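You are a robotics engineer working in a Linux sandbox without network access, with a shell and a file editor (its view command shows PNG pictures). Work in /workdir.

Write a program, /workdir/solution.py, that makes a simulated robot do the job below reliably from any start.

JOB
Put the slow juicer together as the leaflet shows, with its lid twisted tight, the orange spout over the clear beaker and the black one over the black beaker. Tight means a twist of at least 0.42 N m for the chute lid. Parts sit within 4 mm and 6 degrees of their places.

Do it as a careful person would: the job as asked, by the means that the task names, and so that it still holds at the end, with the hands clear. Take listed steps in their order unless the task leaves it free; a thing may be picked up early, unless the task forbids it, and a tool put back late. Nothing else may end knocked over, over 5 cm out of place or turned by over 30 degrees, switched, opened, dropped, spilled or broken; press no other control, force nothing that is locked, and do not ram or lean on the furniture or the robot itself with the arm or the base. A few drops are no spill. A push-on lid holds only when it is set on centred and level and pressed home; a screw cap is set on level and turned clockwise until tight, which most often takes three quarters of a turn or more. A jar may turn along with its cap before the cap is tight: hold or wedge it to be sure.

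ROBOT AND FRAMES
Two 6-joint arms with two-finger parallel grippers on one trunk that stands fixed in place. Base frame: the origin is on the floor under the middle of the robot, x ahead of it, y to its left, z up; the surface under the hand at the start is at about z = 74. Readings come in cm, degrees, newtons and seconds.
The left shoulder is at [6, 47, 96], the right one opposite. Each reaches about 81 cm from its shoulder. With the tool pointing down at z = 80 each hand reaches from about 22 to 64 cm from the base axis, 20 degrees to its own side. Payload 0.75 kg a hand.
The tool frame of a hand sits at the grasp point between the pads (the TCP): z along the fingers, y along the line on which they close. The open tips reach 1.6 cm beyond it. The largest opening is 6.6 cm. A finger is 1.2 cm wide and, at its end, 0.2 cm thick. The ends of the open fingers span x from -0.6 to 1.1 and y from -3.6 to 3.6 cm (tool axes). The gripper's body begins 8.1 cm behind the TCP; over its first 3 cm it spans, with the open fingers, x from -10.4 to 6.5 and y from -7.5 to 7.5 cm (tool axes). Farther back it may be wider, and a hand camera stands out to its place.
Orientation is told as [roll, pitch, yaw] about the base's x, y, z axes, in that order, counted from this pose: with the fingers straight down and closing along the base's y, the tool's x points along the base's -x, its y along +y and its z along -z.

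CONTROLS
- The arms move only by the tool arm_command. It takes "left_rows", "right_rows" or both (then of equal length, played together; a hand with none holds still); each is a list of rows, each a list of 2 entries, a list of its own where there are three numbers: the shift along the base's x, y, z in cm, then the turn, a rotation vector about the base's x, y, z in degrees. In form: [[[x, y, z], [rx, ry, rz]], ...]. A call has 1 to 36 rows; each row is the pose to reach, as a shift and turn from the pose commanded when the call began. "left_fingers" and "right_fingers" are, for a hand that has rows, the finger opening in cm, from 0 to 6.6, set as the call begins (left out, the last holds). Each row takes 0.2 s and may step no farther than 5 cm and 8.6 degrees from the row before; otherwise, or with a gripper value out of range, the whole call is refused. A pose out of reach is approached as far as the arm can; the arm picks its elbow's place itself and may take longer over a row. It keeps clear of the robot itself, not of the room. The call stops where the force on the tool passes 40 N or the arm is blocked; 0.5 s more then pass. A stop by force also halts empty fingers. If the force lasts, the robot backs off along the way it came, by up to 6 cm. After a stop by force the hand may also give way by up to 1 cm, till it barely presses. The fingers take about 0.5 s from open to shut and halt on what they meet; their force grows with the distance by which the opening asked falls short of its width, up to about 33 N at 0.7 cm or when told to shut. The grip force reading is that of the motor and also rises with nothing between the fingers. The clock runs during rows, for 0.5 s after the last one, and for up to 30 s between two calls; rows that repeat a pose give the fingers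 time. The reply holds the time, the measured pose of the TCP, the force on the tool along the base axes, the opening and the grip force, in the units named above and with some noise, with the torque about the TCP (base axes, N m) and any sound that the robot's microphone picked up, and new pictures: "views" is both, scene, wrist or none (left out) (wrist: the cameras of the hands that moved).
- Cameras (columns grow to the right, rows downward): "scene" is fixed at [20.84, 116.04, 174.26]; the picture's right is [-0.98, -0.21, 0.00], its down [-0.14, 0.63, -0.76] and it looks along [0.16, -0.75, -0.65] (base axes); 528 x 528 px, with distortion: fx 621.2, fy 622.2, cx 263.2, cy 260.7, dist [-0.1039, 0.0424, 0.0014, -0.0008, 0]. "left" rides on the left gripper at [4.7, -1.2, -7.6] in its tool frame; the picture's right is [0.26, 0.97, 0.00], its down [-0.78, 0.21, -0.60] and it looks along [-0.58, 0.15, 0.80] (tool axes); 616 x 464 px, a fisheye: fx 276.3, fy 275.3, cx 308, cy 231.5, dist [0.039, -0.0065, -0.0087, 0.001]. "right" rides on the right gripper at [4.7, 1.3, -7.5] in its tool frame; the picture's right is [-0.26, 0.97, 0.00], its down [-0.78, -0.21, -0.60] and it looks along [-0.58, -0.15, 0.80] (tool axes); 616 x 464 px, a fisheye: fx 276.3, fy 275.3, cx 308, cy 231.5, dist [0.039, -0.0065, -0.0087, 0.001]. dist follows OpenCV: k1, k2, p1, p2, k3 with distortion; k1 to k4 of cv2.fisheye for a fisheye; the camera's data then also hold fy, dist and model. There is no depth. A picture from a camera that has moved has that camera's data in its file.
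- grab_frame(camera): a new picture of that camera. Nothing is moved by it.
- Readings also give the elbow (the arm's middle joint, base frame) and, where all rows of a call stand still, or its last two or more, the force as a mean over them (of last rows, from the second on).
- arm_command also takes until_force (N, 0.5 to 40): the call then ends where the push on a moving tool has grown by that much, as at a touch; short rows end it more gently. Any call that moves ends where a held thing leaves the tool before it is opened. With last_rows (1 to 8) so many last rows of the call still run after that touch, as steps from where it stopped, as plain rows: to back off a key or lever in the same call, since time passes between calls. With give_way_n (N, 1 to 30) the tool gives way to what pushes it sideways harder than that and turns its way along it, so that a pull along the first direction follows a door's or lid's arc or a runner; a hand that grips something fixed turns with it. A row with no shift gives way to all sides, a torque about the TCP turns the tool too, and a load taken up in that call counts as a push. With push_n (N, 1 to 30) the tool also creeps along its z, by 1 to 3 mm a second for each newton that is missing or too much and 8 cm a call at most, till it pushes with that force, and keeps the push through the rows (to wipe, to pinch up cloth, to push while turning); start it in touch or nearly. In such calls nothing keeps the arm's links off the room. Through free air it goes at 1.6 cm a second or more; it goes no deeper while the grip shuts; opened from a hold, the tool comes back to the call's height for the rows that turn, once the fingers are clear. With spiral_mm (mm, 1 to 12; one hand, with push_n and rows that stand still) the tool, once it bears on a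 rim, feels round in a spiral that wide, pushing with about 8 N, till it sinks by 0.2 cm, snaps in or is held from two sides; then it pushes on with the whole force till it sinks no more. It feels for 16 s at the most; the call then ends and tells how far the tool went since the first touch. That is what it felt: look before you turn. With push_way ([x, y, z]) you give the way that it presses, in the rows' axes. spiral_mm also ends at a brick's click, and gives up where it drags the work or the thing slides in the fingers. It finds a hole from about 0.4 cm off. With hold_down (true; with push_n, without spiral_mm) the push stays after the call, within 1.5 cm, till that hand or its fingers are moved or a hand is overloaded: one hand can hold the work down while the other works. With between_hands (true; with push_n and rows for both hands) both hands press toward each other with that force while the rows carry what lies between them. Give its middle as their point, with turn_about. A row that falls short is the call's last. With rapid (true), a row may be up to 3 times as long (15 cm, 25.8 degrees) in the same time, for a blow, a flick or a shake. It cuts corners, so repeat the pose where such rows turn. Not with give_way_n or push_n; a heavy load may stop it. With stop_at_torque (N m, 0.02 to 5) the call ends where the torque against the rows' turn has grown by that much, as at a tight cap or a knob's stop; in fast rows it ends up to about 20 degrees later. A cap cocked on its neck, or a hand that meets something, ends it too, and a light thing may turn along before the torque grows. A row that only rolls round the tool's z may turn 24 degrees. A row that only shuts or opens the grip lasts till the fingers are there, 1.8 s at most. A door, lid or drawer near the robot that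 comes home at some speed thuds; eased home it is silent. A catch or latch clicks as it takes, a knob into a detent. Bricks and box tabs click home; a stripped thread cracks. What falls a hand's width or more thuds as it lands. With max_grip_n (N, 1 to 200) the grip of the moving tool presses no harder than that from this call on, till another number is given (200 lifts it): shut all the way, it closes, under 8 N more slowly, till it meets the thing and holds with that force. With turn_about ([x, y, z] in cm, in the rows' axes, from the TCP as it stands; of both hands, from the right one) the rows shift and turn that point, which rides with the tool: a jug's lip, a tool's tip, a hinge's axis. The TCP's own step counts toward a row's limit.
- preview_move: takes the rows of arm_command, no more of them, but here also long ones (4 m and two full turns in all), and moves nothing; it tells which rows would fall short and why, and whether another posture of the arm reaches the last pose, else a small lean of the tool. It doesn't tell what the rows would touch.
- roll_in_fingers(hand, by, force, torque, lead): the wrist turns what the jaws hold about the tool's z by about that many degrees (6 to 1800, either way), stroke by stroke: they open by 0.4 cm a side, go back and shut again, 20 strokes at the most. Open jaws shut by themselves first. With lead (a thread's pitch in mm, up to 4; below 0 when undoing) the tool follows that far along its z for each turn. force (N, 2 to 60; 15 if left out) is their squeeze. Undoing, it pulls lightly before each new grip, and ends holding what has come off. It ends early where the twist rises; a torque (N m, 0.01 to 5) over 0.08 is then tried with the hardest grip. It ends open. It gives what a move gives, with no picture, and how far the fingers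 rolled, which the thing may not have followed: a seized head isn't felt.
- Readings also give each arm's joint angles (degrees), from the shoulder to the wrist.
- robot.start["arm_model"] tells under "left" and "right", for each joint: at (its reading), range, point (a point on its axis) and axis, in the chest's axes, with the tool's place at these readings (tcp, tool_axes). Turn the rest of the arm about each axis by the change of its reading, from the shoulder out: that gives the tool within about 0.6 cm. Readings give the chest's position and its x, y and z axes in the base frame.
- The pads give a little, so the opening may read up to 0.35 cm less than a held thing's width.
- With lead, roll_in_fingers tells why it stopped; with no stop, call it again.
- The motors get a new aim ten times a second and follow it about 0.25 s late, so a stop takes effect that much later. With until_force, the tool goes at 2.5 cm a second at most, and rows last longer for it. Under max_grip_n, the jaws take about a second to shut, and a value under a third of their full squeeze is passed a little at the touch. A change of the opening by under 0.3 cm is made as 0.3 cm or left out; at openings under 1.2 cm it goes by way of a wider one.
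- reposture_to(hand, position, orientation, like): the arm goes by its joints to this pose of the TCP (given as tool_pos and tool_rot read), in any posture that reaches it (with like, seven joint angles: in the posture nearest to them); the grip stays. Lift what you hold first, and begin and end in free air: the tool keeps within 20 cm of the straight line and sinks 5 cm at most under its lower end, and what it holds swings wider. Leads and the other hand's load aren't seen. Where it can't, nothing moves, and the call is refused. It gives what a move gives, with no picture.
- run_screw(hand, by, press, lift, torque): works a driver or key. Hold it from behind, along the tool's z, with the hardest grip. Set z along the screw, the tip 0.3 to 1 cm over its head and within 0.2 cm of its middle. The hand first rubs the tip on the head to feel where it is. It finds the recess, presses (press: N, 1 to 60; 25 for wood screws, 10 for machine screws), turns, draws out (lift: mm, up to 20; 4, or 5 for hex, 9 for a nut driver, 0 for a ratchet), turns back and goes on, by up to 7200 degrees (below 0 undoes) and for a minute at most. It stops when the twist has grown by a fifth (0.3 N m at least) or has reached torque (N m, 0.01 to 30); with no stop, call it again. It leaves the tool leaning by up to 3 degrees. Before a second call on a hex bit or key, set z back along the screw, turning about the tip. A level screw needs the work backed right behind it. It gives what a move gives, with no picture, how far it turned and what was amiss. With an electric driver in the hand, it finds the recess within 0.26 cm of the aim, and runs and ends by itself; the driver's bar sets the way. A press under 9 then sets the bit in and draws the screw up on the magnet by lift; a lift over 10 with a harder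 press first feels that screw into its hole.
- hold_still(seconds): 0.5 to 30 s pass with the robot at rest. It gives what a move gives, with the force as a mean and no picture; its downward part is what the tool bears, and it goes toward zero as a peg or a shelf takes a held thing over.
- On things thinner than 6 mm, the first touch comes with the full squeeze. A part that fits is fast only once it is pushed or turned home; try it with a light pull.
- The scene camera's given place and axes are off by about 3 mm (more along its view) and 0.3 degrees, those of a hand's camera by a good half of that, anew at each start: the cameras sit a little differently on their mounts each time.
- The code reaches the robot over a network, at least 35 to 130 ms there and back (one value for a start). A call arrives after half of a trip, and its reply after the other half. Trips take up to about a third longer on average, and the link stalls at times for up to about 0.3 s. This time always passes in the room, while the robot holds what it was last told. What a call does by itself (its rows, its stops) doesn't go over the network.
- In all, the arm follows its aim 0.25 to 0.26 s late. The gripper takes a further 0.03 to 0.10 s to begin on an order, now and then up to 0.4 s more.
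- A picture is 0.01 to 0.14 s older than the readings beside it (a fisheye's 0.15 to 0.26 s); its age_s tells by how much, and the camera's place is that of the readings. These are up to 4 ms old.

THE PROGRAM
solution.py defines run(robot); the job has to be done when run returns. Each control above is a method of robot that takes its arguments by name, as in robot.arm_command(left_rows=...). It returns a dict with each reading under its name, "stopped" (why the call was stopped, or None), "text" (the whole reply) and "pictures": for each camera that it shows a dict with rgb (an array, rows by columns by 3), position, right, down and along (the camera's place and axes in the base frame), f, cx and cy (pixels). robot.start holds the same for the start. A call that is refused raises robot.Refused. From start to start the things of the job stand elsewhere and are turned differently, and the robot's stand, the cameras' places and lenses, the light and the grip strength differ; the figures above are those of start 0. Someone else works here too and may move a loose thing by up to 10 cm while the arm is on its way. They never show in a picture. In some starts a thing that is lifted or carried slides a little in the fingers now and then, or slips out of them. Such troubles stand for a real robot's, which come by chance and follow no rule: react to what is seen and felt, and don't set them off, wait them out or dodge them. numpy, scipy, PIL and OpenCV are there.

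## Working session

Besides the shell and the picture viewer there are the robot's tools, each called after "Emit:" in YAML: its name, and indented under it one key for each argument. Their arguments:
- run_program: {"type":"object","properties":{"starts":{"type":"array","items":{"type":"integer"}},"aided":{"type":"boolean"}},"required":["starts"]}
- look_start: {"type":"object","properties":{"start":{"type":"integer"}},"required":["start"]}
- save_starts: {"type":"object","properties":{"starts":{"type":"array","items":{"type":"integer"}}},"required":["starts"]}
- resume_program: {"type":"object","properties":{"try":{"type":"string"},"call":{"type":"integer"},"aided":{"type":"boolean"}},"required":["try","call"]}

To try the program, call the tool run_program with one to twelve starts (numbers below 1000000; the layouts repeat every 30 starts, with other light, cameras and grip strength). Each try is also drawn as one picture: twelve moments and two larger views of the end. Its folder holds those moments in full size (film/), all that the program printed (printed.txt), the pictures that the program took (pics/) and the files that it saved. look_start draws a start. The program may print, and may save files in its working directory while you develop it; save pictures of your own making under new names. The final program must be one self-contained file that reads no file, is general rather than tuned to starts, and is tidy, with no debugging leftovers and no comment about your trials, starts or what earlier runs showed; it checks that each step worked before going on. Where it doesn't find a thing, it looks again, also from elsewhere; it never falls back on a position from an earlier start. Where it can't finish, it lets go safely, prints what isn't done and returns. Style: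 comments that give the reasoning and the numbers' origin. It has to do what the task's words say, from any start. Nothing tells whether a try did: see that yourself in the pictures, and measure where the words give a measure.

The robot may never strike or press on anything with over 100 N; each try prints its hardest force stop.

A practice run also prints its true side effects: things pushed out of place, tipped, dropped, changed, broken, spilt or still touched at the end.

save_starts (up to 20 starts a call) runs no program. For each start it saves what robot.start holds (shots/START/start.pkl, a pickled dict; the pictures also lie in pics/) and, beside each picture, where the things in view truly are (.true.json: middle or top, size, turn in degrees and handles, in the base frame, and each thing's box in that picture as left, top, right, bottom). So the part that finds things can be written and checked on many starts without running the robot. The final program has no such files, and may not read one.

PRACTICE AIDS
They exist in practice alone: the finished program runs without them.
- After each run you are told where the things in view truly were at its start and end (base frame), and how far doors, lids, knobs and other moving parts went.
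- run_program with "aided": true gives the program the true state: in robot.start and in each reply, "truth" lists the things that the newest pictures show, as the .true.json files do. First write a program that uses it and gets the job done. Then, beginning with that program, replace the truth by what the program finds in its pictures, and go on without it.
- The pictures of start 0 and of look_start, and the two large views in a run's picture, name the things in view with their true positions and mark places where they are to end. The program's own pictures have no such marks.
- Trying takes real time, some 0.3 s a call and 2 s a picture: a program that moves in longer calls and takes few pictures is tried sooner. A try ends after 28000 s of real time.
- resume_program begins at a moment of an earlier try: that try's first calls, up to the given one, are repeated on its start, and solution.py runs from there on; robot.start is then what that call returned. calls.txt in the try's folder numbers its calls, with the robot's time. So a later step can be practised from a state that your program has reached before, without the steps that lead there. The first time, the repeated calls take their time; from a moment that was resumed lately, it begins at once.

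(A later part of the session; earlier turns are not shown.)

```bash
cd /workdir && cat src/a_geom.py src/b_arm.py src/c_shapes.py
```

```text
"""Puts the slow juicer together as its leaflet shows.

Units are cm, degrees and newtons; poses are 4 x 4 matrices in the base frame.
"""
import contextlib
import itertools

import cv2
import numpy as np
from scipy.ndimage import distance_transform_edt, maximum_filter
from scipy.spatial.transform import Rotation


# ---------------------------------------------------------------- geometry

UP = np.array([0.0, 0.0, 1.0])
TOOL_DOWN = np.diag([-1.0, 1.0, -1.0])  # the tool's axes at roll = pitch = yaw = 0


def turn(vector):
    """Matrix of a rotation vector."""
    return cv2.Rodrigues(np.radians(np.asarray(vector, float)))[0]


def turn_of(matrix):
    """Rotation vector of a matrix."""
    return Rotation.from_matrix(matrix[:3, :3]).as_rotvec(degrees=True)


def about_y(angle):
    c, s = np.cos(np.radians(angle)), np.sin(np.radians(angle))
    return np.array([[c, 0, s], [0, 1, 0], [-s, 0, c]])


def about_z(angle):
    c, s = np.cos(np.radians(angle)), np.sin(np.radians(angle))
    return np.array([[c, -s, 0], [s, c, 0], [0, 0, 1]])


def pose(position=(0, 0, 0), axes=None):
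    result = np.eye(4)
    result[:3, 3] = position
    if axes is not None:
        result[:3, :3] = axes
    return result


def inverse(t):
    return pose(-t[:3, :3].T @ t[:3, 3], t[:3, :3].T)


def nudge(step):
    """Pose of a small step: three shifts, then a rotation vector."""
    return pose(step[:3], turn(step[3:]))


def step_of(t):
    return np.r_[t[:3, 3], turn_of(t)]


def shifted(t, shift):
    return pose(t[:3, 3] + shift, t[:3, :3])


def apply(t, points):
    return np.asarray(points, float) @ t[:3, :3].T + t[:3, 3]


def unit(v):
    return v / (np.linalg.norm(v, axis=-1, keepdims=True) + 1e-12)


def heading(v):
    return np.degrees(np.arctan2(v[1], v[0]))


def toward(angle):
    return about_z(angle)[:, 0]


def wrap(angle):
    return (angle + 180) % 360 - 180


def lean(t):
    """Angle between a pose's z axis and the vertical."""
    return np.degrees(np.arccos(np.clip(t[2, 2], -1, 1)))


def doubt(deviations, place, pivot):
    """Covariance, in a pose's own frame, of shifts and turns along the room's axes; the turns
    are about a pivot in that frame."""
    root = np.kron(np.eye(2), place[:3, :3].T) * deviations
    root[:3] += np.radians(np.cross(pivot, root[3:].T)).T
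    return root @ root.T


def tool_axes(azimuth, tilt):
    """Fingers tilted from straight down towards an azimuth, closing along a level line."""
    return about_z(azimuth) @ about_y(-tilt) @ TOOL_DOWN


class Trouble(Exception):
    """A step did not work; the message says which."""


# ---------------------------------------------------------------- the arms

# Links as robot.start["arm_model"] gives them with all joints at zero.
UPPER_ARM = np.array([5.95, 0.0, 30.0])
FOREARM = 30.0
HAND = 20.0
JOINTS = [0, 1, 3, 4, 5, 6]  # the third of the seven readings is a fixed joint
STIFFNESS = np.array([1.4, 3.5, 3.5, 1.2, 1.4, 0.5])  # N m a degree, from the force readings
MATTERS = np.array([0.07, 0.07, 0.25, 0.7, 0.7, 1.2])  # errors of a pose that weigh alike
OPEN = 6.6


class Arm:
    """One arm in terms of its readings: kinematics, and rows that allow for friction."""

    def __init__(self, robot, side):
        self.robot, self.side = robot, side
        self.sign = -1 if side == "left" else 1  # the arms' roll joints are mirrored
        model = robot.start["arm_model"][side]
        self.shoulder = np.add(model["point"][1], robot.start["chest position"])
        self.limits = np.array(model["range"])[JOINTS]
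        # By how much the command leads the joints: to cross their play, and to press.
        self.lag, self.strain = np.zeros(6), np.zeros(6)
        self.read(robot.start)
        picture = robot.start["pictures"][side]
        self.mount = inverse(self.forward(self.q)) @ camera_pose(picture)

    def read(self, reply):
        """Takes the joints from the tool's pose, which is read more finely than they are."""
        axes = Rotation.from_euler("xyz", reply[self.side + "_tool_rot"], degrees=True)
        tool = pose(reply[self.side + "_tool_pos"], axes.as_matrix() @ TOOL_DOWN)
        coarse = np.array(reply[self.side + "_joint angles"])[JOINTS]
        fine = self.backward(tool)
        self.q = fine if fine is not None and np.abs(fine - coarse).max() < 2 else coarse
        self.width = reply[self.side + "_width"]
        self.squeeze = reply[self.side + "_finger_force"]
        self.force = np.array(reply[self.side + "_wrist_force"])
        self.torque = np.array(reply[self.side + "_torque"])

    def links(self, q):
        """Elbow, wrist and the tool's axes."""
        swing = about_z(self.sign * q[0])
        elbow = self.shoulder + swing @ about_y(q[1]) @ UPPER_ARM
        fore = swing @ about_y(q[1] + q[2])
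        axes = fore @ about_z(self.sign * q[3]) @ about_y(q[4]) @ about_z(self.sign * q[5])
        return elbow, elbow + FOREARM * fore[:, 2], axes

    def forward(self, q):
        _, wrist, axes = self.links(q)
        return pose(wrist + HAND * axes[:, 2], axes)

    def backward(self, tool):
        """Joints for a pose, elbow up and wrist bent down as at the start; None if too far."""
        wrist = tool[:3, 3] - HAND * tool[:3, 2] - self.shoulder
        upper, reach = np.linalg.norm(UPPER_ARM), np.linalg.norm(wrist)
        if not 5 < reach < upper + FOREARM:
            return None
        crank = np.degrees(np.arctan2(UPPER_ARM[0], UPPER_ARM[2]))
        bend = np.degrees(np.arccos((reach**2 - upper**2 - FOREARM**2) / (2 * upper * FOREARM)))
        rise = np.degrees(np.arccos((reach**2 + upper**2 - FOREARM**2) / (2 * upper * reach)))
        pitch = np.degrees(np.arctan2(np.hypot(wrist[0], wrist[1]), wrist[2])) - rise - crank
        m = (about_z(heading(wrist)) @ about_y(pitch + bend + crank)).T @ tool[:3, :3]
        return np.array([self.sign * heading(wrist), pitch, bend + crank,
                         self.sign * heading(m[:2, 2]), lean(m),
                         self.sign * heading([-m[2, 0], m[2, 1]])])

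    def room(self, q):
        """Degrees left to the nearest limit. The arm is stretched at an elbow of 11, and
        the wrist's two rolls fall into one line at a bend of 0: both count as limits."""
        if q is None:
            return -90.0
        return min((q - self.limits[:, 0]).min() - 3, (self.limits[:, 1] - q).min() - 3,
                   q[2] - 30, 160 - q[2], q[4] - 10, 125 - abs(q[3]))

    @staticmethod
    def levers(q):
        """Level lever arms (m) with which the arm's weight loads its three pitch joints."""
        a = np.radians(q)
        upper = 0.0595 * np.cos(a[1]) + 0.3 * np.sin(a[1])
        fore = 0.3 * np.sin(a[1] + a[2])
        hand = 0.2 * (np.sin(a[1] + a[2]) * np.cos(a[4])
                      + np.cos(a[1] + a[2]) * np.sin(a[4]) * np.cos(a[3]))
        return np.array([0, upper + 0.6 * fore + 0.25 * hand, fore + 0.4 * hand, 0, hand, 0])

    def sticking(self, q):
        """A joint stands still until its command leads it by this much: half the play that
        shows in the readings when it reverses, which grows with its load."""
        return abs(self.levers(q)) * [0, 1.5, 1.0, 0, 0, 0] + [0.25, 0.25, 0.14, 0.18, 0.11, 0.25]

    def command(self, q, lag):
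        """The command that holds the joints at q: they sag by some degrees per m of lever."""
        return q + lag - self.levers(q) * [0, 3.7, 2.1, 0, 1.2, 0]

    def paced(self, postures):
        """Rows through postures: well within a row's limits, and gentle at both ends."""
        fine = np.vstack([np.linspace(a, b, 12, endpoint=False)
                          for a, b in zip(postures, postures[1:])] + [postures[-1]])
        tools = [self.forward(q) for q in fine]
        steps = np.array([step_of(inverse(a) @ b) for a, b in zip(tools, tools[1:])])
        rows = np.r_[0, np.cumsum(np.max([np.linalg.norm(steps[:, :3], axis=1) / 3.3,
                                          np.linalg.norm(steps[:, 3:], axis=1) / 6.5,
                                          np.abs(np.diff(fine, axis=0)).max(1) / 8], axis=0))]
        pace = np.r_[0.4, np.ones(int(rows[-1])), 0.6, 0.25]
        marks = np.cumsum(pace) / pace.sum() * rows[-1]
        return list(np.array([np.interp(marks, rows, joint) for joint in fine.T]).T)

    def short_step(self, goal, point):
        """Joints that bring a point of the tool to where it is at the goal's joints. A joint
        that has to cross its play lands badly, so others stand in for it where they can."""
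        def at(q):
            tool = self.forward(q)
            return np.r_[apply(tool, point), turn_of(tool[:3, :3] @ end[:3, :3].T)] / MATTERS

        end = self.forward(goal)
        want = at(goal) - at(self.q)
        rates = np.transpose([at(goal + small) - at(goal) for small in 0.1 * np.eye(6)]) / 0.1
        best, play = (np.inf, goal), self.sticking(goal)
        for used in itertools.product((0, 1), repeat=6):
            moves = rates * used
            step = np.linalg.solve(moves.T @ moves + 0.05 * np.eye(6), moves.T @ want)
            doubt = (0.25 * abs(np.sign(step) * play - self.lag)
                     + 0.15 * np.minimum(abs(step), 0.6))
            error = ((moves @ step - want) ** 2).sum() + ((moves * doubt) ** 2).sum()
            best = min(best, (error, self.q + step), key=lambda pair: pair[0])
        return best[1]

    def give(self, q, press):
        """The lead of the commands with which the tool presses straight down with a force."""
        sink = [self.forward(q)[2, 3] - self.forward(q + small)[2, 3] for small in 0.1 * np.eye(6)]
        return press * np.degrees(sink) / 10 / STIFFNESS

    def commands(self, path, lead, press):
        """Commanded poses along a path of joints, the present one first, and the leads at its
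        end. Each joint's command leads it across its play; the strain changes by at most 1.5
        degrees a row. A row that this makes too long is divided."""
        poses = [self.forward(self.command(self.q, self.lag + self.strain))]
        lag, strain, before = self.lag, self.strain, self.q
        for count, q in enumerate(itertools.chain(path, itertools.repeat(path[-1]))):
            change = self.give(q, press) - strain
            if count >= len(path) and abs(change).max() < 0.01:
                return poses, lag, strain
            strain = strain + change / max(abs(change).max() / 1.5, 1)
            aim = np.sign(q - before) * self.sticking(q)
            lag = lag + (aim - lag) * lead * np.minimum(np.abs(q - before) / 0.03, 1)
            step = step_of(inverse(poses[-1]) @ self.forward(self.command(q, lag + strain)))
            rows = int(max(np.linalg.norm(step[:3]) / 4.8, np.linalg.norm(step[3:]) / 8.3)) + 1
            poses += [poses[-1] @ nudge(step * (k + 1) / rows) for k in range(rows)]
            before = q

    def follow(self, path, fingers=None, lead=1.0, press=0, touching=False, **options):
        """Plays a path of joints, a row each. Gives the reason if it was stopped."""
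        was, restarted = self.q, False
        poses, lag, strain = self.commands(path, lead, press)
        if fingers is not None:
            options[self.side + "_fingers"] = float(fingers)
        for first in range(0, len(poses) - 1, 36):
            begin, *ends = poses[first:first + 37]
            options[self.side + "_rows"] = [
                [(end - begin)[:3, 3].tolist(), turn_of(end @ inverse(begin)).tolist()]
                for end in ends]
            try:
                reply = self.robot.arm_command(**options)
            except self.robot.Refused as refusal:
                return str(refusal)
            self.read(reply)
            if reply["stopped"] or any("out of reach" in key for key in reply):
                # The robot then takes the measured pose for its command.
                self.lag, self.strain, restarted = np.zeros(6), np.zeros(6), True
            if reply["stopped"]:
                return reply["stopped"]
        if restarted:
            return "it fell short" if abs(path[-1] - self.q).max() > 10 else None
        # A joint that moved is near the end of its play, whatever the model says; one that
        # stayed behind has taken up that much more of it.
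        leading, play = lag + path[-1] - self.q, self.sticking(self.q)
        moved = (((self.q - was) * np.sign(lag) > 0.15)
                 | (abs(path[-1] - self.q) < 0.5 * np.ptp(path, axis=0)))
        self.lag = np.clip(np.where(moved, 0.7 * np.sign(lag) * play + 0.3 * leading, leading),
                           -play - 0.3, play + 0.3)
        # Up to 4 mm beyond that is the model's error, which the next step takes up. More is a
        # touch: the next step must not add to it, or the push would grow and grow.
        beyond = self.forward(self.q + leading - self.lag) - self.forward(self.q)
        touched = press or (touching and np.linalg.norm(beyond[:3, 3]) > 0.4)
        self.strain = strain + (leading - self.lag if touched else 0)
        return None

    def wait(self, seconds):
        self.read(self.robot.hold_still(seconds=seconds))


# ---------------------------------------------------------------- the parts' shapes

SPACING = 0.4  # between the points at which an edge is looked for
UNSEEN, OTHER, TOP, DARK, PALE, RED, ORANGE = range(7)  # colours; TOP is the table's


def circle(radius, height, count, first=0, last=360, middle=(0, 0)):
    a = np.radians(first + (last - first) * (np.arange(count) + 0.5) / count)
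    return np.c_[middle[0] + radius * np.cos(a), middle[1] + radius * np.sin(a),
                 np.full(count, height)]


def ring(radius, height, first=0, last=360, faces=None):
    """A round edge. A row of an edge holds a point, its tangent and the normals of the two
    faces that meet there; if those are given (by their rise), it only counts as an outline."""
    count = int(np.radians(last - first) * max(radius / SPACING, 4))
    normals = [circle(np.cos(a), np.sin(a), count, first, last) * (faces is not None)
               for a in np.radians(faces or (0, 0))]
    return np.hstack([circle(radius, height, count, first, last),
                      circle(1, 0, count, first + 90, last + 90), *normals])


def hoop(inner, outer, low, high, *arc):
    """The outline of a hoop; where two of its faces show, they are too alike to tell apart."""
    return [ring(inner, low, *arc, faces=(180, -90)), ring(outer, low, *arc, faces=(-90, 0)),
            ring(outer, high, *arc, faces=(0, 90)), ring(inner, high, *arc, faces=(90, 180))]


def line(begin, end, faces=(np.zeros(3), np.zeros(3))):
    way = np.subtract(end, begin, dtype=float)
    count = int(np.linalg.norm(way) / SPACING) + 1
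    points = begin + way * ((np.arange(count) + 0.5) / count)[:, None]
    return np.c_[points, np.tile(np.r_[unit(way), faces[0], faces[1]], (count, 1))]


def prism(corners, low, high):
    """Edges of an upright prism, its corners given anticlockwise."""
    corners = np.c_[corners, np.zeros(len(corners))]
    after = np.roll(corners, -1, axis=0)
    sides = unit(np.cross(after - corners, UP))
    edges = []
    for a, b, side, before in zip(corners, after, sides, np.roll(sides, 1, axis=0)):
        edges += [line(a + low * UP, b + low * UP, (side, -UP)),
                  line(a + high * UP, b + high * UP, (side, UP)),
                  line(a + low * UP, a + high * UP, (side, before))]
    return np.vstack(edges)


def block(first, last, half, low, high, inner):
    """Edges of a box along x, less those of the end (0 or 1) by which it is fixed."""
    edges = prism([(first, -half), (last, -half), (last, half), (first, half)], low, high)
    return edges[abs(edges[:, 0] - (first, last)[inner]) > 0.01]


def helix(turns, heights, radii):
    """Points and tangents of a right-handed helix from the x axis on, its radius by height."""
    shares = np.linspace(0, 1, 48 * turns)
    z = heights[0] + shares * (heights[-1] - heights[0])
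    a, r = 2 * np.pi * turns * shares, np.interp(z, heights, radii)
    points = np.c_[r * np.cos(a), r * np.sin(a), z]
    return np.c_[points, unit(np.gradient(points, axis=0))]


class Shape:
    """A part in its own frame, whose origin is the middle of its underside.

    walls: lines of (radius, height) that, turned about the axis, hide what lies behind them;
        a third number shifts the axis along x
    edges: the edges that show well
    flanks: (radius, height, radius, height) of the walls whose outline shows well
    mark: a colour and points that have it, by which it is told from the other parts
    sole: the mark as seen from beneath, if that differs
    keys: more such marks, each with a weight, that tell how it is turned
    bulk: (x, radius, height) of upright cylinders that enclose it, if one is too coarse
    bead: the middle line of a round bead on it, and that bead's radius
    inside: a shape that shows through its walls from close by
    """

    def __init__(self, walls, edges, flanks, mark,
                 sole=None, keys=(), bulk=None, bead=None, inside=None):
        self.walls = np.array([[*a[:2], *b[:2], sum(a[2:])]
                               for wall in walls for a, b in zip(wall, wall[1:])])
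        self.edges = np.vstack(edges)
        self.flanks, self.mark, self.sole, self.keys = flanks, mark, sole or mark, keys
        self.bead, self.inside = bead, inside
        self.radius = self.walls[:, [0, 2]].max()
        self.height = self.walls[:, [1, 3]].max()
        self.reach = np.hypot(self.edges[:, 0], self.edges[:, 1]).max()
        self.bulk = bulk or [(0, self.reach, self.height)]
        self.round = not bead and not any(x for x, _, _ in self.bulk)
        self.skin = np.vstack([circle(r, z, 14, middle=(x, 0))
                               for x, r, top in self.bulk for z in (0, top)])
        self.middle = UP * self.height / 2
        self.upended = pose(2 * self.middle, about_y(180))
        self.topples = (self.round or bead) and self.height > self.radius

    def lying(self, angle):
        """Its pose on its side, with its middle over the origin and as low as it gets."""
        r, z = self.walls[:, :4].reshape(-1, 2).T
        tilts = np.arange(55, 126)
        rise = np.max(np.outer(r, np.sin(np.radians(tilts)))
                      + np.outer(self.height / 2 - z, np.cos(np.radians(tilts))), axis=0)
        axes = about_z(angle) @ about_y(tilts[rise.argmin()])
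        return pose(UP * rise.min() - axes @ self.middle, axes)

    def outline(self, eye):
        """Points and tangents of the edges that may show from a place."""
        way = eye - self.edges[:, :3]
        facing = (way * self.edges[:, 6:9]).sum(1) * (way * self.edges[:, 9:]).sum(1)
        edges = [self.edges[facing <= 0]]
        for r1, z1, r2, z2 in self.flanks:
            grazing = (r1 + (r2 - r1) * (eye[2] - z1) / (z2 - z1)) / np.hypot(eye[0], eye[1])
            for side in (-1, 1) if abs(grazing) < 0.95 else ():
                out = toward(heading(eye) + side * np.degrees(np.arccos(grazing)))
                edges.append(line(r1 * out + z1 * UP, r2 * out + z2 * UP))
        edges = [edge[:, :6] for edge in edges]
        if self.bead:
            middle, radius = self.bead
            out = radius * unit(np.cross(middle[:, 3:], eye - middle[:, :3]))
            edges += [middle + np.c_[side * out, 0 * out] for side in (-1, 1)]
        return np.hsplit(np.vstack(edges), 2)

    def hides(self, eye, points):
        """Which lines of sight pass through a wall (each a cone, or flat)."""
        r1, z1, r2, z2, shift = self.walls.T[:, :, None]
        length = np.linalg.norm(eye - points, axis=1)
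        (x, y, z), (dx, dy, dz) = points.T, (eye - points).T / length
        x = x - shift
        slope = (r2 - r1) / np.where(z2 == z1, 1e-5, z2 - z1)
        r, dr = r1 + slope * (z - z1), slope * dz
        a = dx * dx + dy * dy - dr * dr + 1e-12
        b = x * dx + y * dy - r * dr
        root = np.sqrt(np.maximum(b * b - a * (x * x + y * y - r * r), 0))
        hidden = np.zeros(len(points), bool)
        for t in ((root - b) / a, (-root - b) / a):
            share = (z + t * dz - z1) / np.where(z2 == z1, 1e-5, z2 - z1)
            hidden |= ((root > 0.01) & (t > 0.15) & (t < length)
                       & (share > 0) & (share < 1)).any(0)
        if self.bead:
            to = self.bead[0][:, None, :3] - points
            t = (to * np.c_[dx, dy, dz]).sum(2)
            hidden |= ((t > 0.5) & ((to**2).sum(2) - t**2 < (0.95 * self.bead[1]) ** 2)).any(0)
        return hidden


class Stack:
    """Shapes, each with its pose, taken as one. Fitted alone, a part might take a neighbour's
    rim for its own."""

    inside = None

    def __init__(self, parts):
        self.parts = [(shape, place, np.linalg.inv(place)) for shape, place in parts]

    def outline(self, eye):
        edges = [(place, shape.outline(apply(back, eye))) for shape, place, back in self.parts]
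        return (np.vstack([apply(place, points) for place, (points, _) in edges]),
                np.vstack([tangents @ place[:3, :3].T for place, (_, tangents) in edges]))

    def hides(self, eye, points):
        hidden = np.zeros(len(points), bool)
        for shape, _, back in self.parts:
            hidden[~hidden] = shape.hides(apply(back, eye), apply(back, points[~hidden]))
        return hidden


def rim(gap):
    """Half of the rim on the base's deck, and the gap for a spout at which it begins."""
    first, last = gap + 22.5, gap + 157.5
    ends = [line(r * toward(a) + DECK * UP, r * toward(a) + (DECK + 0.66) * UP,
                 (toward(a + face), out * toward(a)))
            for a, face in ((first, -90), (last, 90)) for r, out in ((5.22, -1), (5.56, 1))]
    return [ring(5.56, DECK, gap - 20, gap + 20), *ends,
            *hoop(5.22, 5.56, DECK, DECK + 0.66, first, last)]


def beaker(colour):
    """Through the clear one, the inner side of the wall shows more strongly than the outer."""
    inner = [(0, 0.3), (2.58, 0.3), (2.58, 6.48)]
    inside = Shape([inner], [ring(2.58, 0.3, faces=(-90, 0))], [(2.58, 0.3, 2.58, 6.2)], None)
    return Shape([[*inner[1:], (2.87, 6.48), (2.87, 0), (0, 0)]],
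                 [ring(2.87, 0), ring(2.87, 6.48), ring(2.58, 6.48)], [(2.87, 0, 2.87, 6.48)],
                 (colour, np.r_[circle(2.2, 0.6, 10), circle(2.2, 6.0, 10)]),
                 inside=inside if colour == PALE else None)


def auger():
    """A domed body with a knob, and three turns of a round flight whose ends are cut off."""
    body = [(2.43, 0), (2.52, 3.47), (1.45, 5.64), (0.76, 6.05), (0.76, 7.62)]
    flanks = [(*a, *b) for a, b in zip(body, body[1:])]
    rises = [np.degrees(np.arctan2(r1 - r2, z2 - z1)) for r1, z1, r2, z2 in flanks]
    flight, thick = helix(3, [0.49, 3.47, 5.25], [2.52, 2.56, 1.74]), 0.29
    cut = ring(thick, 0)[::2, [0, 2, 1, 3, 5, 4, 6, 7, 8, 9, 10, 11]]  # upright, in the x-z plane
    return Shape([[(0, 0), *body, (0, 7.62)]],
                 [ring(*body[0], faces=(-90, 0)), ring(*body[1], faces=rises[:2]),
                  ring(*body[2], faces=rises[1:3]), ring(*body[3]), ring(*body[4]),
                  *(cut + np.r_[end, np.zeros(9)] for end in flight[[0, -1], :3])], flanks,
                 (ORANGE, np.r_[circle(1.9, 0.7, 10), circle(1.9, 3.5, 10), circle(0.3, 7, 3)]),
                 bulk=[(0, 2.85, 5.5), (0, 0.8, 7.7)], bead=(flight, thick))


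TRAY = np.vstack([circle(3.56, 0, 6, a - 9, a + 99, (x * 9.78, y * 2.6))[:, :2]
                  for a, x, y in ((0, 1, 1), (90, -1, 1), (180, -1, -1), (270, 1, -1))])
SEAT = 9.15  # from the base's axis to the middle of a beaker's seat
DECK = 9.48  # height of the base's top

# The sizes were measured on the parts. The base's x axis points to the juice beaker's seat,
# and the chamber's along its orange spout.
SHAPES = {
    "base": Shape(
        [[(5.56, 1.1), (5.56, DECK + 0.66), (5.22, DECK + 0.66), (5.22, DECK), (0.67, DECK),
          (0.67, 13.05), (0.4, 13.4)],
         *([(3.1, 1.1, x), (3.1, 1.6, x), (3.35, 1.6, x)] for x in (-SEAT, SEAT))],
        [prism(TRAY, 0.08, 1.13), ring(5.59, 1.13), *rim(0), *rim(180)],
        [(5.56, 1.13, 5.56, DECK), (0.67, 10.8, 0.67, 13.0)],
        (RED, np.r_[circle(4.2, DECK, 12), circle(2.5, DECK, 6)]),
        bulk=[(0, 5.7, 10.3), (0, 0.7, 13.5), (-8, 6.8, 1.6), (0, 6.8, 1.4), (8, 6.8, 1.6)]),
    "pulp beaker": beaker(DARK),
    "juice beaker": beaker(PALE),
    "seal": Shape(
        [[(0.77, 0), (1.46, 0), (1.5, 0.84), (1.42, 0.95), (0.77, 0.86), (0.77, 0)]],
        [ring(1.46, 0), ring(1.5, 0.84), ring(1.42, 0.95, faces=(45, 90)), ring(0.77, 0.86)],
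        [(1.5, 0.1, 1.5, 0.85)],
        (ORANGE, circle(1.15, 0.8, 12))),
    "chamber": Shape(
        [[(1.64, 0), (4.99, 0), (4.99, 7.39), (4.7, 7.39), (4.7, 0.1), (1.64, 0.1)]],
        [ring(4.99, 0), ring(4.99, 7.39), ring(4.7, 7.39), ring(1.64, 0.1),
         block(4.95, 6.52, 1.66, 0, 1.48, inner=0), block(6.52, 8.74, 0.91, 0, 1.51, inner=0),
         block(-8.76, -4.95, 1.65, 0, 2.51, inner=1)],
        [(4.99, 0, 4.99, 7.39)],
        (PALE, np.r_[circle(4.3, 0.4, 14), circle(3.0, 0.4, 10)]),
        keys=[(ORANGE, line((5.5, 0, 1), (8.4, 0, 1)), 1.0),
              (DARK, line((-8.4, 0, 1.5), (-5.5, 0, 1.5)), 0.4)],  # much else is dark, too
        bulk=[(0, 5.05, 7.5), (5.6, 1.9, 1.5), (7.8, 1.3, 1.5), (-7.3, 2.3, 2.6)]),
    "cage": Shape(
        [[(4.06, 0), (4.38, 0), (4.38, 0.66), (4.06, 0.66), (4.06, 0)],
         [(4.12, 5.49), (4.52, 5.49), (4.52, 6.33), (4.12, 6.33), (4.12, 5.49)]],
        [*hoop(4.06, 4.38, 0, 0.66), *hoop(4.12, 4.52, 5.49, 6.33)], [],
        (PALE, np.r_[circle(4.2, 0.4, 12), circle(4.35, 6.0, 20)])),
    "strainer": Shape(
        [[(1.65, 0), (3.3, 0), (3.87, 5.81), (4.0, 5.81), (4.0, 6.73), (3.7, 6.73),
          (3.08, 0.26), (1.65, 0.26)]],
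        [ring(3.3, 0), ring(4.0, 5.81), ring(4.0, 6.73), ring(3.7, 6.73), ring(1.65, 0.26),
         ring(1.65, 0, faces=(180, -90))],
        [(3.3, 0, 3.87, 5.81), (4.0, 5.81, 4.0, 6.73)],
        (DARK, circle(3.55, 6.2, 20)), sole=(DARK, circle(2.5, 0, 20))),
    "auger": auger(),
    "lid": Shape(
        [[(2.1, 0.9), (5.48, 0), (5.48, 1.21), (2.37, 1.21), (2.37, 6.49), (2.1, 6.49),
          (2.1, 0.9)]],
        [ring(5.48, 0), ring(5.48, 1.21), ring(2.37, 1.21), ring(2.37, 6.49), ring(2.1, 6.49)],
        [(5.48, 0, 5.48, 1.21), (2.37, 1.21, 2.37, 6.49)],
        (PALE, np.r_[circle(4.8, 1.21, 16), circle(3.5, 1.21, 10)]),
        bulk=[(0, 5.55, 1.3), (0, 2.4, 6.6)]),
    "funnel": Shape(
        [[(2.45, 0), (2.75, 0), (2.75, 1.2), (4.56, 3.27), (4.27, 3.27), (2.52, 1.43),
          (2.09, 1.43), (2.45, 0)]],
        [ring(2.75, 0), ring(4.56, 3.27), ring(2.09, 1.43)],
        [(2.75, 0, 2.75, 1.2), (2.75, 1.2, 4.56, 3.25)],
        (RED, circle(3.8, 2.9, 20))),
    "pusher": Shape(
        [[(0, 0), (1.86, 0), (1.9, 4.78), (2.3, 4.78), (2.3, 5.1), (1.06, 5.1),
          (1.06, 6.6), (1.35, 7.05), (1.35, 7.66), (0, 7.66)]],
        [ring(1.86, 0), ring(2.3, 4.78), ring(2.3, 5.1), ring(1.06, 5.1), ring(1.35, 7.66)],
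        [(1.9, 0.1, 1.9, 4.78), (1.06, 5.1, 1.06, 6.6), (1.35, 7.05, 1.35, 7.66)],
        (DARK, np.r_[circle(1.4, 0.6, 8), circle(1.7, 5.0, 8), circle(0.7, 7.2, 4)])),
}

# A finger, section by section from its tip (tool axes): z, x from, x to, how far its inner
# side lies behind the pad, and its thickness.
FINGER = np.array([[1.7, -0.1, 0.8, 0, 0.15], [-3.3, -2.0, 1.75, 0.25, 2.0],
                   [-4.4, -2.5, 2.6, 0.3, 2.3], [-5.5, -2.7, 2.8, 0.35, 2.4],
                   [-8.0, -2.2, 2.2, 0.6, 2.5]])


def finger_sections(opening, side, levels):
    """The four corners of one finger's sections at these levels of the tool's z."""
    low, high, inset, thick = (np.interp(-levels, -FINGER[:, 0], c) for c in FINGER.T[1:])
    inner = opening / 2 + inset
    return np.stack([np.c_[x, side * y, levels] for x in (low, high)
                     for y in (inner, inner + thick)], axis=1)
```

```bash
cd /workdir && cat src/d_view.py
```

```text
# ---------------------------------------------------------------- pictures

BINS = 8  # edges are told apart by their direction, in steps of 180 / BINS degrees


def camera_pose(picture):
    u, _, vt = np.linalg.svd(np.array([picture["right"], picture["down"], picture["along"]]).T)
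    return pose(picture["position"], u @ vt)


class View:
    """A picture of a hand's camera: its edges and colours, less what the fingers hide."""

    def __init__(self, picture, arm):
        self.arm = arm
        self.focus = np.array([picture["f"], picture["fy"]])
        self.middle = np.array([picture["cx"], picture["cy"]])
        self.bend = np.r_[picture["dist"][3::-1], 1]
        self.rgb = cv2.GaussianBlur(np.asarray(picture["rgb"], np.float32), (0, 0), 0.8)
        self.size = np.array(self.rgb.shape[1::-1])
        self.free = self.find_free()
        self.gaps = self.find_edges()
        self.colours = self.find_colours()

    def project(self, points):
        """Pixels of points in the camera's frame, by OpenCV's fisheye model."""
        off = np.hypot(points[..., 0], points[..., 1]) + 1e-9
        angle = np.minimum(np.arctan2(off, points[..., 2]), 1.5)
        scale = angle * np.polyval(self.bend, angle * angle) / off
        return points[..., :2] * scale[..., None] * self.focus + self.middle

    def at(self, image, pixels, *layer):
        """An image's values at pixels; outside, those of its rim, which counts as hidden."""
        index = np.clip(pixels + 0.5, 0, self.size - 1).astype(int)
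        return image[(*layer, index[..., 1], index[..., 0])]

    def find_free(self):
        free = np.zeros(self.rgb.shape[:2], np.uint8)
        cv2.circle(free, self.middle.astype(int).tolist(), int(self.size[0] / 2), 1, -1)
        free[[0, -1]] = free[:, [0, -1]] = 0
        for side in (-1, 1):
            sections = finger_sections(self.arm.width, side, np.linspace(1.7, -8, 20))
            corners = self.project(apply(inverse(self.arm.mount), sections)).astype(np.int32)
            for pair in zip(corners, corners[1:]):
                cv2.fillConvexPoly(free, cv2.convexHull(np.vstack(pair)), 0)
        # The camera sits up to 2 mm off its given place, some 6 px at the fingers.
        return cv2.erode(free, cv2.getStructuringElement(cv2.MORPH_ELLIPSE, (15, 15))) > 0

    def find_edges(self):
        """For each direction, every pixel's distance to the nearest edge that runs so."""
        dx, dy = (cv2.Sobel(self.rgb, cv2.CV_32F, *d, scale=1 / 8) for d in ((1, 0), (0, 1)))
        xx, yy, xy = (dx * dx).sum(2), (dy * dy).sum(2), (dx * dy).sum(2)
        angle = 0.5 * np.arctan2(2 * xy, xx - yy)
        # Contrast is taken relative to brightness, so that edges in the shade count too.
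        strength = np.sqrt(xx + yy) * 250 / (self.rgb.mean(2) + 120)
        self.faint = max(3.5, 3.5 * np.percentile(strength[self.free], 35))
        gx, gy = ((20 * strength * f(angle)).astype(np.int16) for f in (np.cos, np.sin))
        edge = (cv2.Canny(gx, gy, 20 * self.faint, 32 * self.faint, L2gradient=True) > 0)
        edge &= self.free
        step = angle * BINS / np.pi
        return np.array([cv2.distanceTransform(
            (~edge | (abs((step - k + BINS / 2) % BINS - BINS / 2) > 1)).astype(np.uint8),
            cv2.DIST_L2, 3) for k in range(BINS)])

    def gap(self, pixels, normals):
        """How far from each pixel the nearest edge with that normal is."""
        bins = np.round(np.arctan2(normals[..., 1], normals[..., 0]) * BINS / np.pi).astype(int)
        return self.at(self.gaps, pixels, bins % BINS)

    def offsets(self, pixels, normals, reach):
        """How far along each normal the nearest edge lies, to a fraction of a pixel."""
        steps = np.arange(-reach - 1.5, reach + 1.6, 0.5)
        across = pixels[:, None] + steps[:, None] * normals[:, None]
        along = normals[:, None, ::-1] * [1, -1]
        strip = np.mean([cv2.remap(self.rgb, (across + k * along).astype(np.float32), None,
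                                   cv2.INTER_LINEAR) for k in (-1.5, 0, 1.5)], axis=0)
        slope = np.linalg.norm(strip[:, 4:] - strip[:, :-4], axis=2) / 2
        before, here, after = slope[:, :-2], slope[:, 1:-1], slope[:, 2:]
        contrast = here * 250 / (strip[:, 3:-3].mean(2) + 120) / self.faint
        peak = (here >= before) & (here > after) & (contrast > 0.8)
        worth = peak * np.minimum(contrast, 4) * np.exp(-(steps[3:-3] / reach) ** 2)
        best = np.arange(len(pixels)), worth.argmax(1)
        fine = (before - after)[best] / np.minimum((before + after - 2 * here)[best], -1e-6)
        return np.where(peak.any(1), steps[3:-3][best[1]] + fine / 4, np.inf)

    def find_colours(self):
        """Names each pixel's colour. Cast and brightness differ from camera to camera and
        across a picture, so all is taken relative to the yellow of the table near by."""
        small = self.rgb[::4, ::4]
        red, green, blue = np.moveaxis(small, 2, 0)
        yellow = (self.free[::4, ::4] & (np.minimum(red, green) > 1.12 * blue)
                  & (green > 0.75 * red)) * (green / 255) ** 4
        sums = cv2.GaussianBlur(np.dstack([small, np.ones_like(red)]) * yellow[..., None],
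                                (0, 0), 10)
        sums += 0.02 * sums.mean((0, 1)) + 1e-6 * np.float32([190, 180, 120, 1])
        top = cv2.resize(sums[..., :3] / sums[..., 3:], self.size)
        red, green, blue = np.moveaxis((self.rgb + 10) / (top + 10), 2, 0)
        warm, cold = np.log(red / green), np.log(blue / green)
        # The bounds lie between the values that the parts show in all kinds of light.
        return np.select(
            [~self.free, warm > 0.68, (warm > 0.22) & (cold < -0.15), warm > 0.22,
             green < 0.44, cold > 0.07, cold > -0.3],
            [UNSEEN, RED, ORANGE, OTHER, DARK, PALE, TOP], OTHER)

    def in_sight(self, shape, place, others):
        """The edges of a part that neither the fingers nor others hide, and their share."""
        eye = inverse(place)[:3, 3]
        points, tangents = shape.outline(eye)
        own = ~shape.hides(eye, points)
        points, tangents = points[own], tangents[own]
        if shape.inside and np.linalg.norm(eye) < 25:
            points, tangents = map(np.vstack, zip((points, tangents), shape.inside.outline(eye)))
        seen = apply(place, points)
        keep = self.at(self.free, self.project(seen))
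        for other, other_place in others:
            back = inverse(other_place)
            keep[keep] = ~other.hides(back[:3, 3], apply(back, seen[keep]))
        return points[keep], tangents[keep], keep.mean()

    def share_of(self, colour, points):
        """The share of points (camera frame) that have a colour, and the share that show."""
        found = self.at(self.colours, self.project(points))
        shown = (found != UNSEEN).mean(-1)
        return (found == colour).mean(-1) / np.maximum(shown, 0.3), shown


class Match:
    """A part's edges fitted to a picture, from a guess of its pose in the camera's frame.

    step: from the guess to the fitted pose; weight: the inverse of its covariance;
    count: how many points of its edges should show, and shown: what share of all that is;
    share, sharp, close: the share of those that have an edge within 1.5 px, that have a clear
    one, and that have one within some 0.6 px.
    """

    def __init__(self, view, shape, guess, spread, others=()):
        self.view, self.shape, self.guess, self.others = view, shape, guess, others
        self.prior = np.linalg.inv(spread)
        self.step, self.weight = np.zeros(6), np.zeros((6, 6))
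        self.share = self.sharp = self.close = self.count = self.shown = 0
        if self.search(np.linalg.cholesky(spread)):
            self.refine()
        self.pose = guess @ nudge(self.step)

    def sample(self):
        """Pixels and normals of the edges in sight, and how the pixels move with the step."""
        place = self.guess @ nudge(self.step)
        points, tangents, self.shown = self.view.in_sight(self.shape, place, self.others)
        pixels, self.count = self.view.project(apply(place, points)), len(points)
        way = unit(self.view.project(apply(place, points + 0.01 * tangents)) - pixels)
        moves = [self.view.project(apply(self.guess @ nudge(self.step + small), points)) - pixels
                 for small in 0.01 * np.eye(6)]
        return pixels, way[:, ::-1] * [1, -1], np.stack(moves, axis=2) / 0.01

    def search(self, root):
        """Tries many poses, then more around the best, each round finer than the last."""
        dice = np.random.default_rng(0)
        kept = np.zeros((1, 6))
        for scale in (1.3, 0.6, 0.3, 0.15, 0.07):
            pixels, normals, moves = self.sample()
            if self.count < 12:
                return False
            few = slice(None, None, self.count // 120 + 1)
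            pixels, normals, moves = pixels[few], normals[few], moves[few]
            slack = np.sqrt(((np.einsum("ni,nij->nj", normals, moves) @ root) ** 2).sum(1).mean())
            slack = np.clip(0.35 * scale * slack, 1.2, 8)
            tries = np.r_[kept, kept[dice.integers(len(kept), size=700)]
                          + scale * dice.standard_normal((700, 6)) @ root.T]
            moved = pixels + ((tries - self.step) @ moves.reshape(-1, 6).T).reshape(
                len(tries), -1, 2)
            gaps = self.view.gap(moved, normals)
            # A full match is worth about as much as a step of ten standard deviations.
            worth = (50 * (1 / (1 + (gaps / slack) ** 2)).mean(1)
                     - 0.5 * ((tries @ self.prior) * tries).sum(1))
            kept = tries[np.argsort(-worth)[:int(6 + 20 * scale)]]
            self.step = kept[0]
        return True

    def refine(self):
        """Gauss-Newton steps on the edges' distances; those far off count for little."""
        for reach in (4, 3, 2.5, 2):
            pixels, normals, moves = self.sample()
            if self.count < 12:
                self.share = 0
                return
            offsets = self.view.offsets(pixels, normals, reach)
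            self.share = np.mean(abs(offsets) < 1.5)
            self.close = np.mean(1 / (1 + (offsets / 0.6) ** 2))
            self.sharp = np.mean(self.view.gap(pixels, normals) < 1.6)
            found = np.isfinite(offsets)
            rows, offsets = np.einsum("ni,nij->nj", normals, moves)[found], offsets[found]
            # Neighbouring points err alike, so each is given a standard deviation of 1.5 px.
            weighted = rows.T / (1 + (2.5 * offsets / reach) ** 2) / 1.5**2
            self.weight = weighted @ rows
            self.pull = weighted @ offsets + self.weight @ self.step
            self.step = np.linalg.solve(self.weight + self.prior, self.pull)

    def holds(self):
        """A true fit finds two thirds of its edges or more; clutter gives about half."""
        return self.quality() > 0.625

    def quality(self):
        enough = self.count >= 80 or (self.count >= 25 and self.shown > 0.3)
        return enough * (self.share + self.sharp) / 2

    def likeness(self):
        """How much this looks like the part on the table: edges, colour, table nearly all round."""
        view, beneath = self.view, inverse(self.pose)[2, 3] < 0
        colour, points = self.shape.sole if beneath else self.shape.mark
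        if self.shown < 0.7 or self.count < 20:
            return 0.0
        inside = view.share_of(colour, apply(self.pose, points))[0]
        pixels = view.project(apply(self.pose, self.shape.edges[:, :3]))
        ways = circle(1, 0, 40)[:, :2]
        around = view.at(view.colours, pixels[(pixels @ ways.T).argmax(0)] + 4 * ways)
        around = (around == TOP).sum() / max((around != UNSEEN).sum(), 28)
        return self.share * np.sqrt(self.sharp * inside * min(around / 0.8, 1))
```

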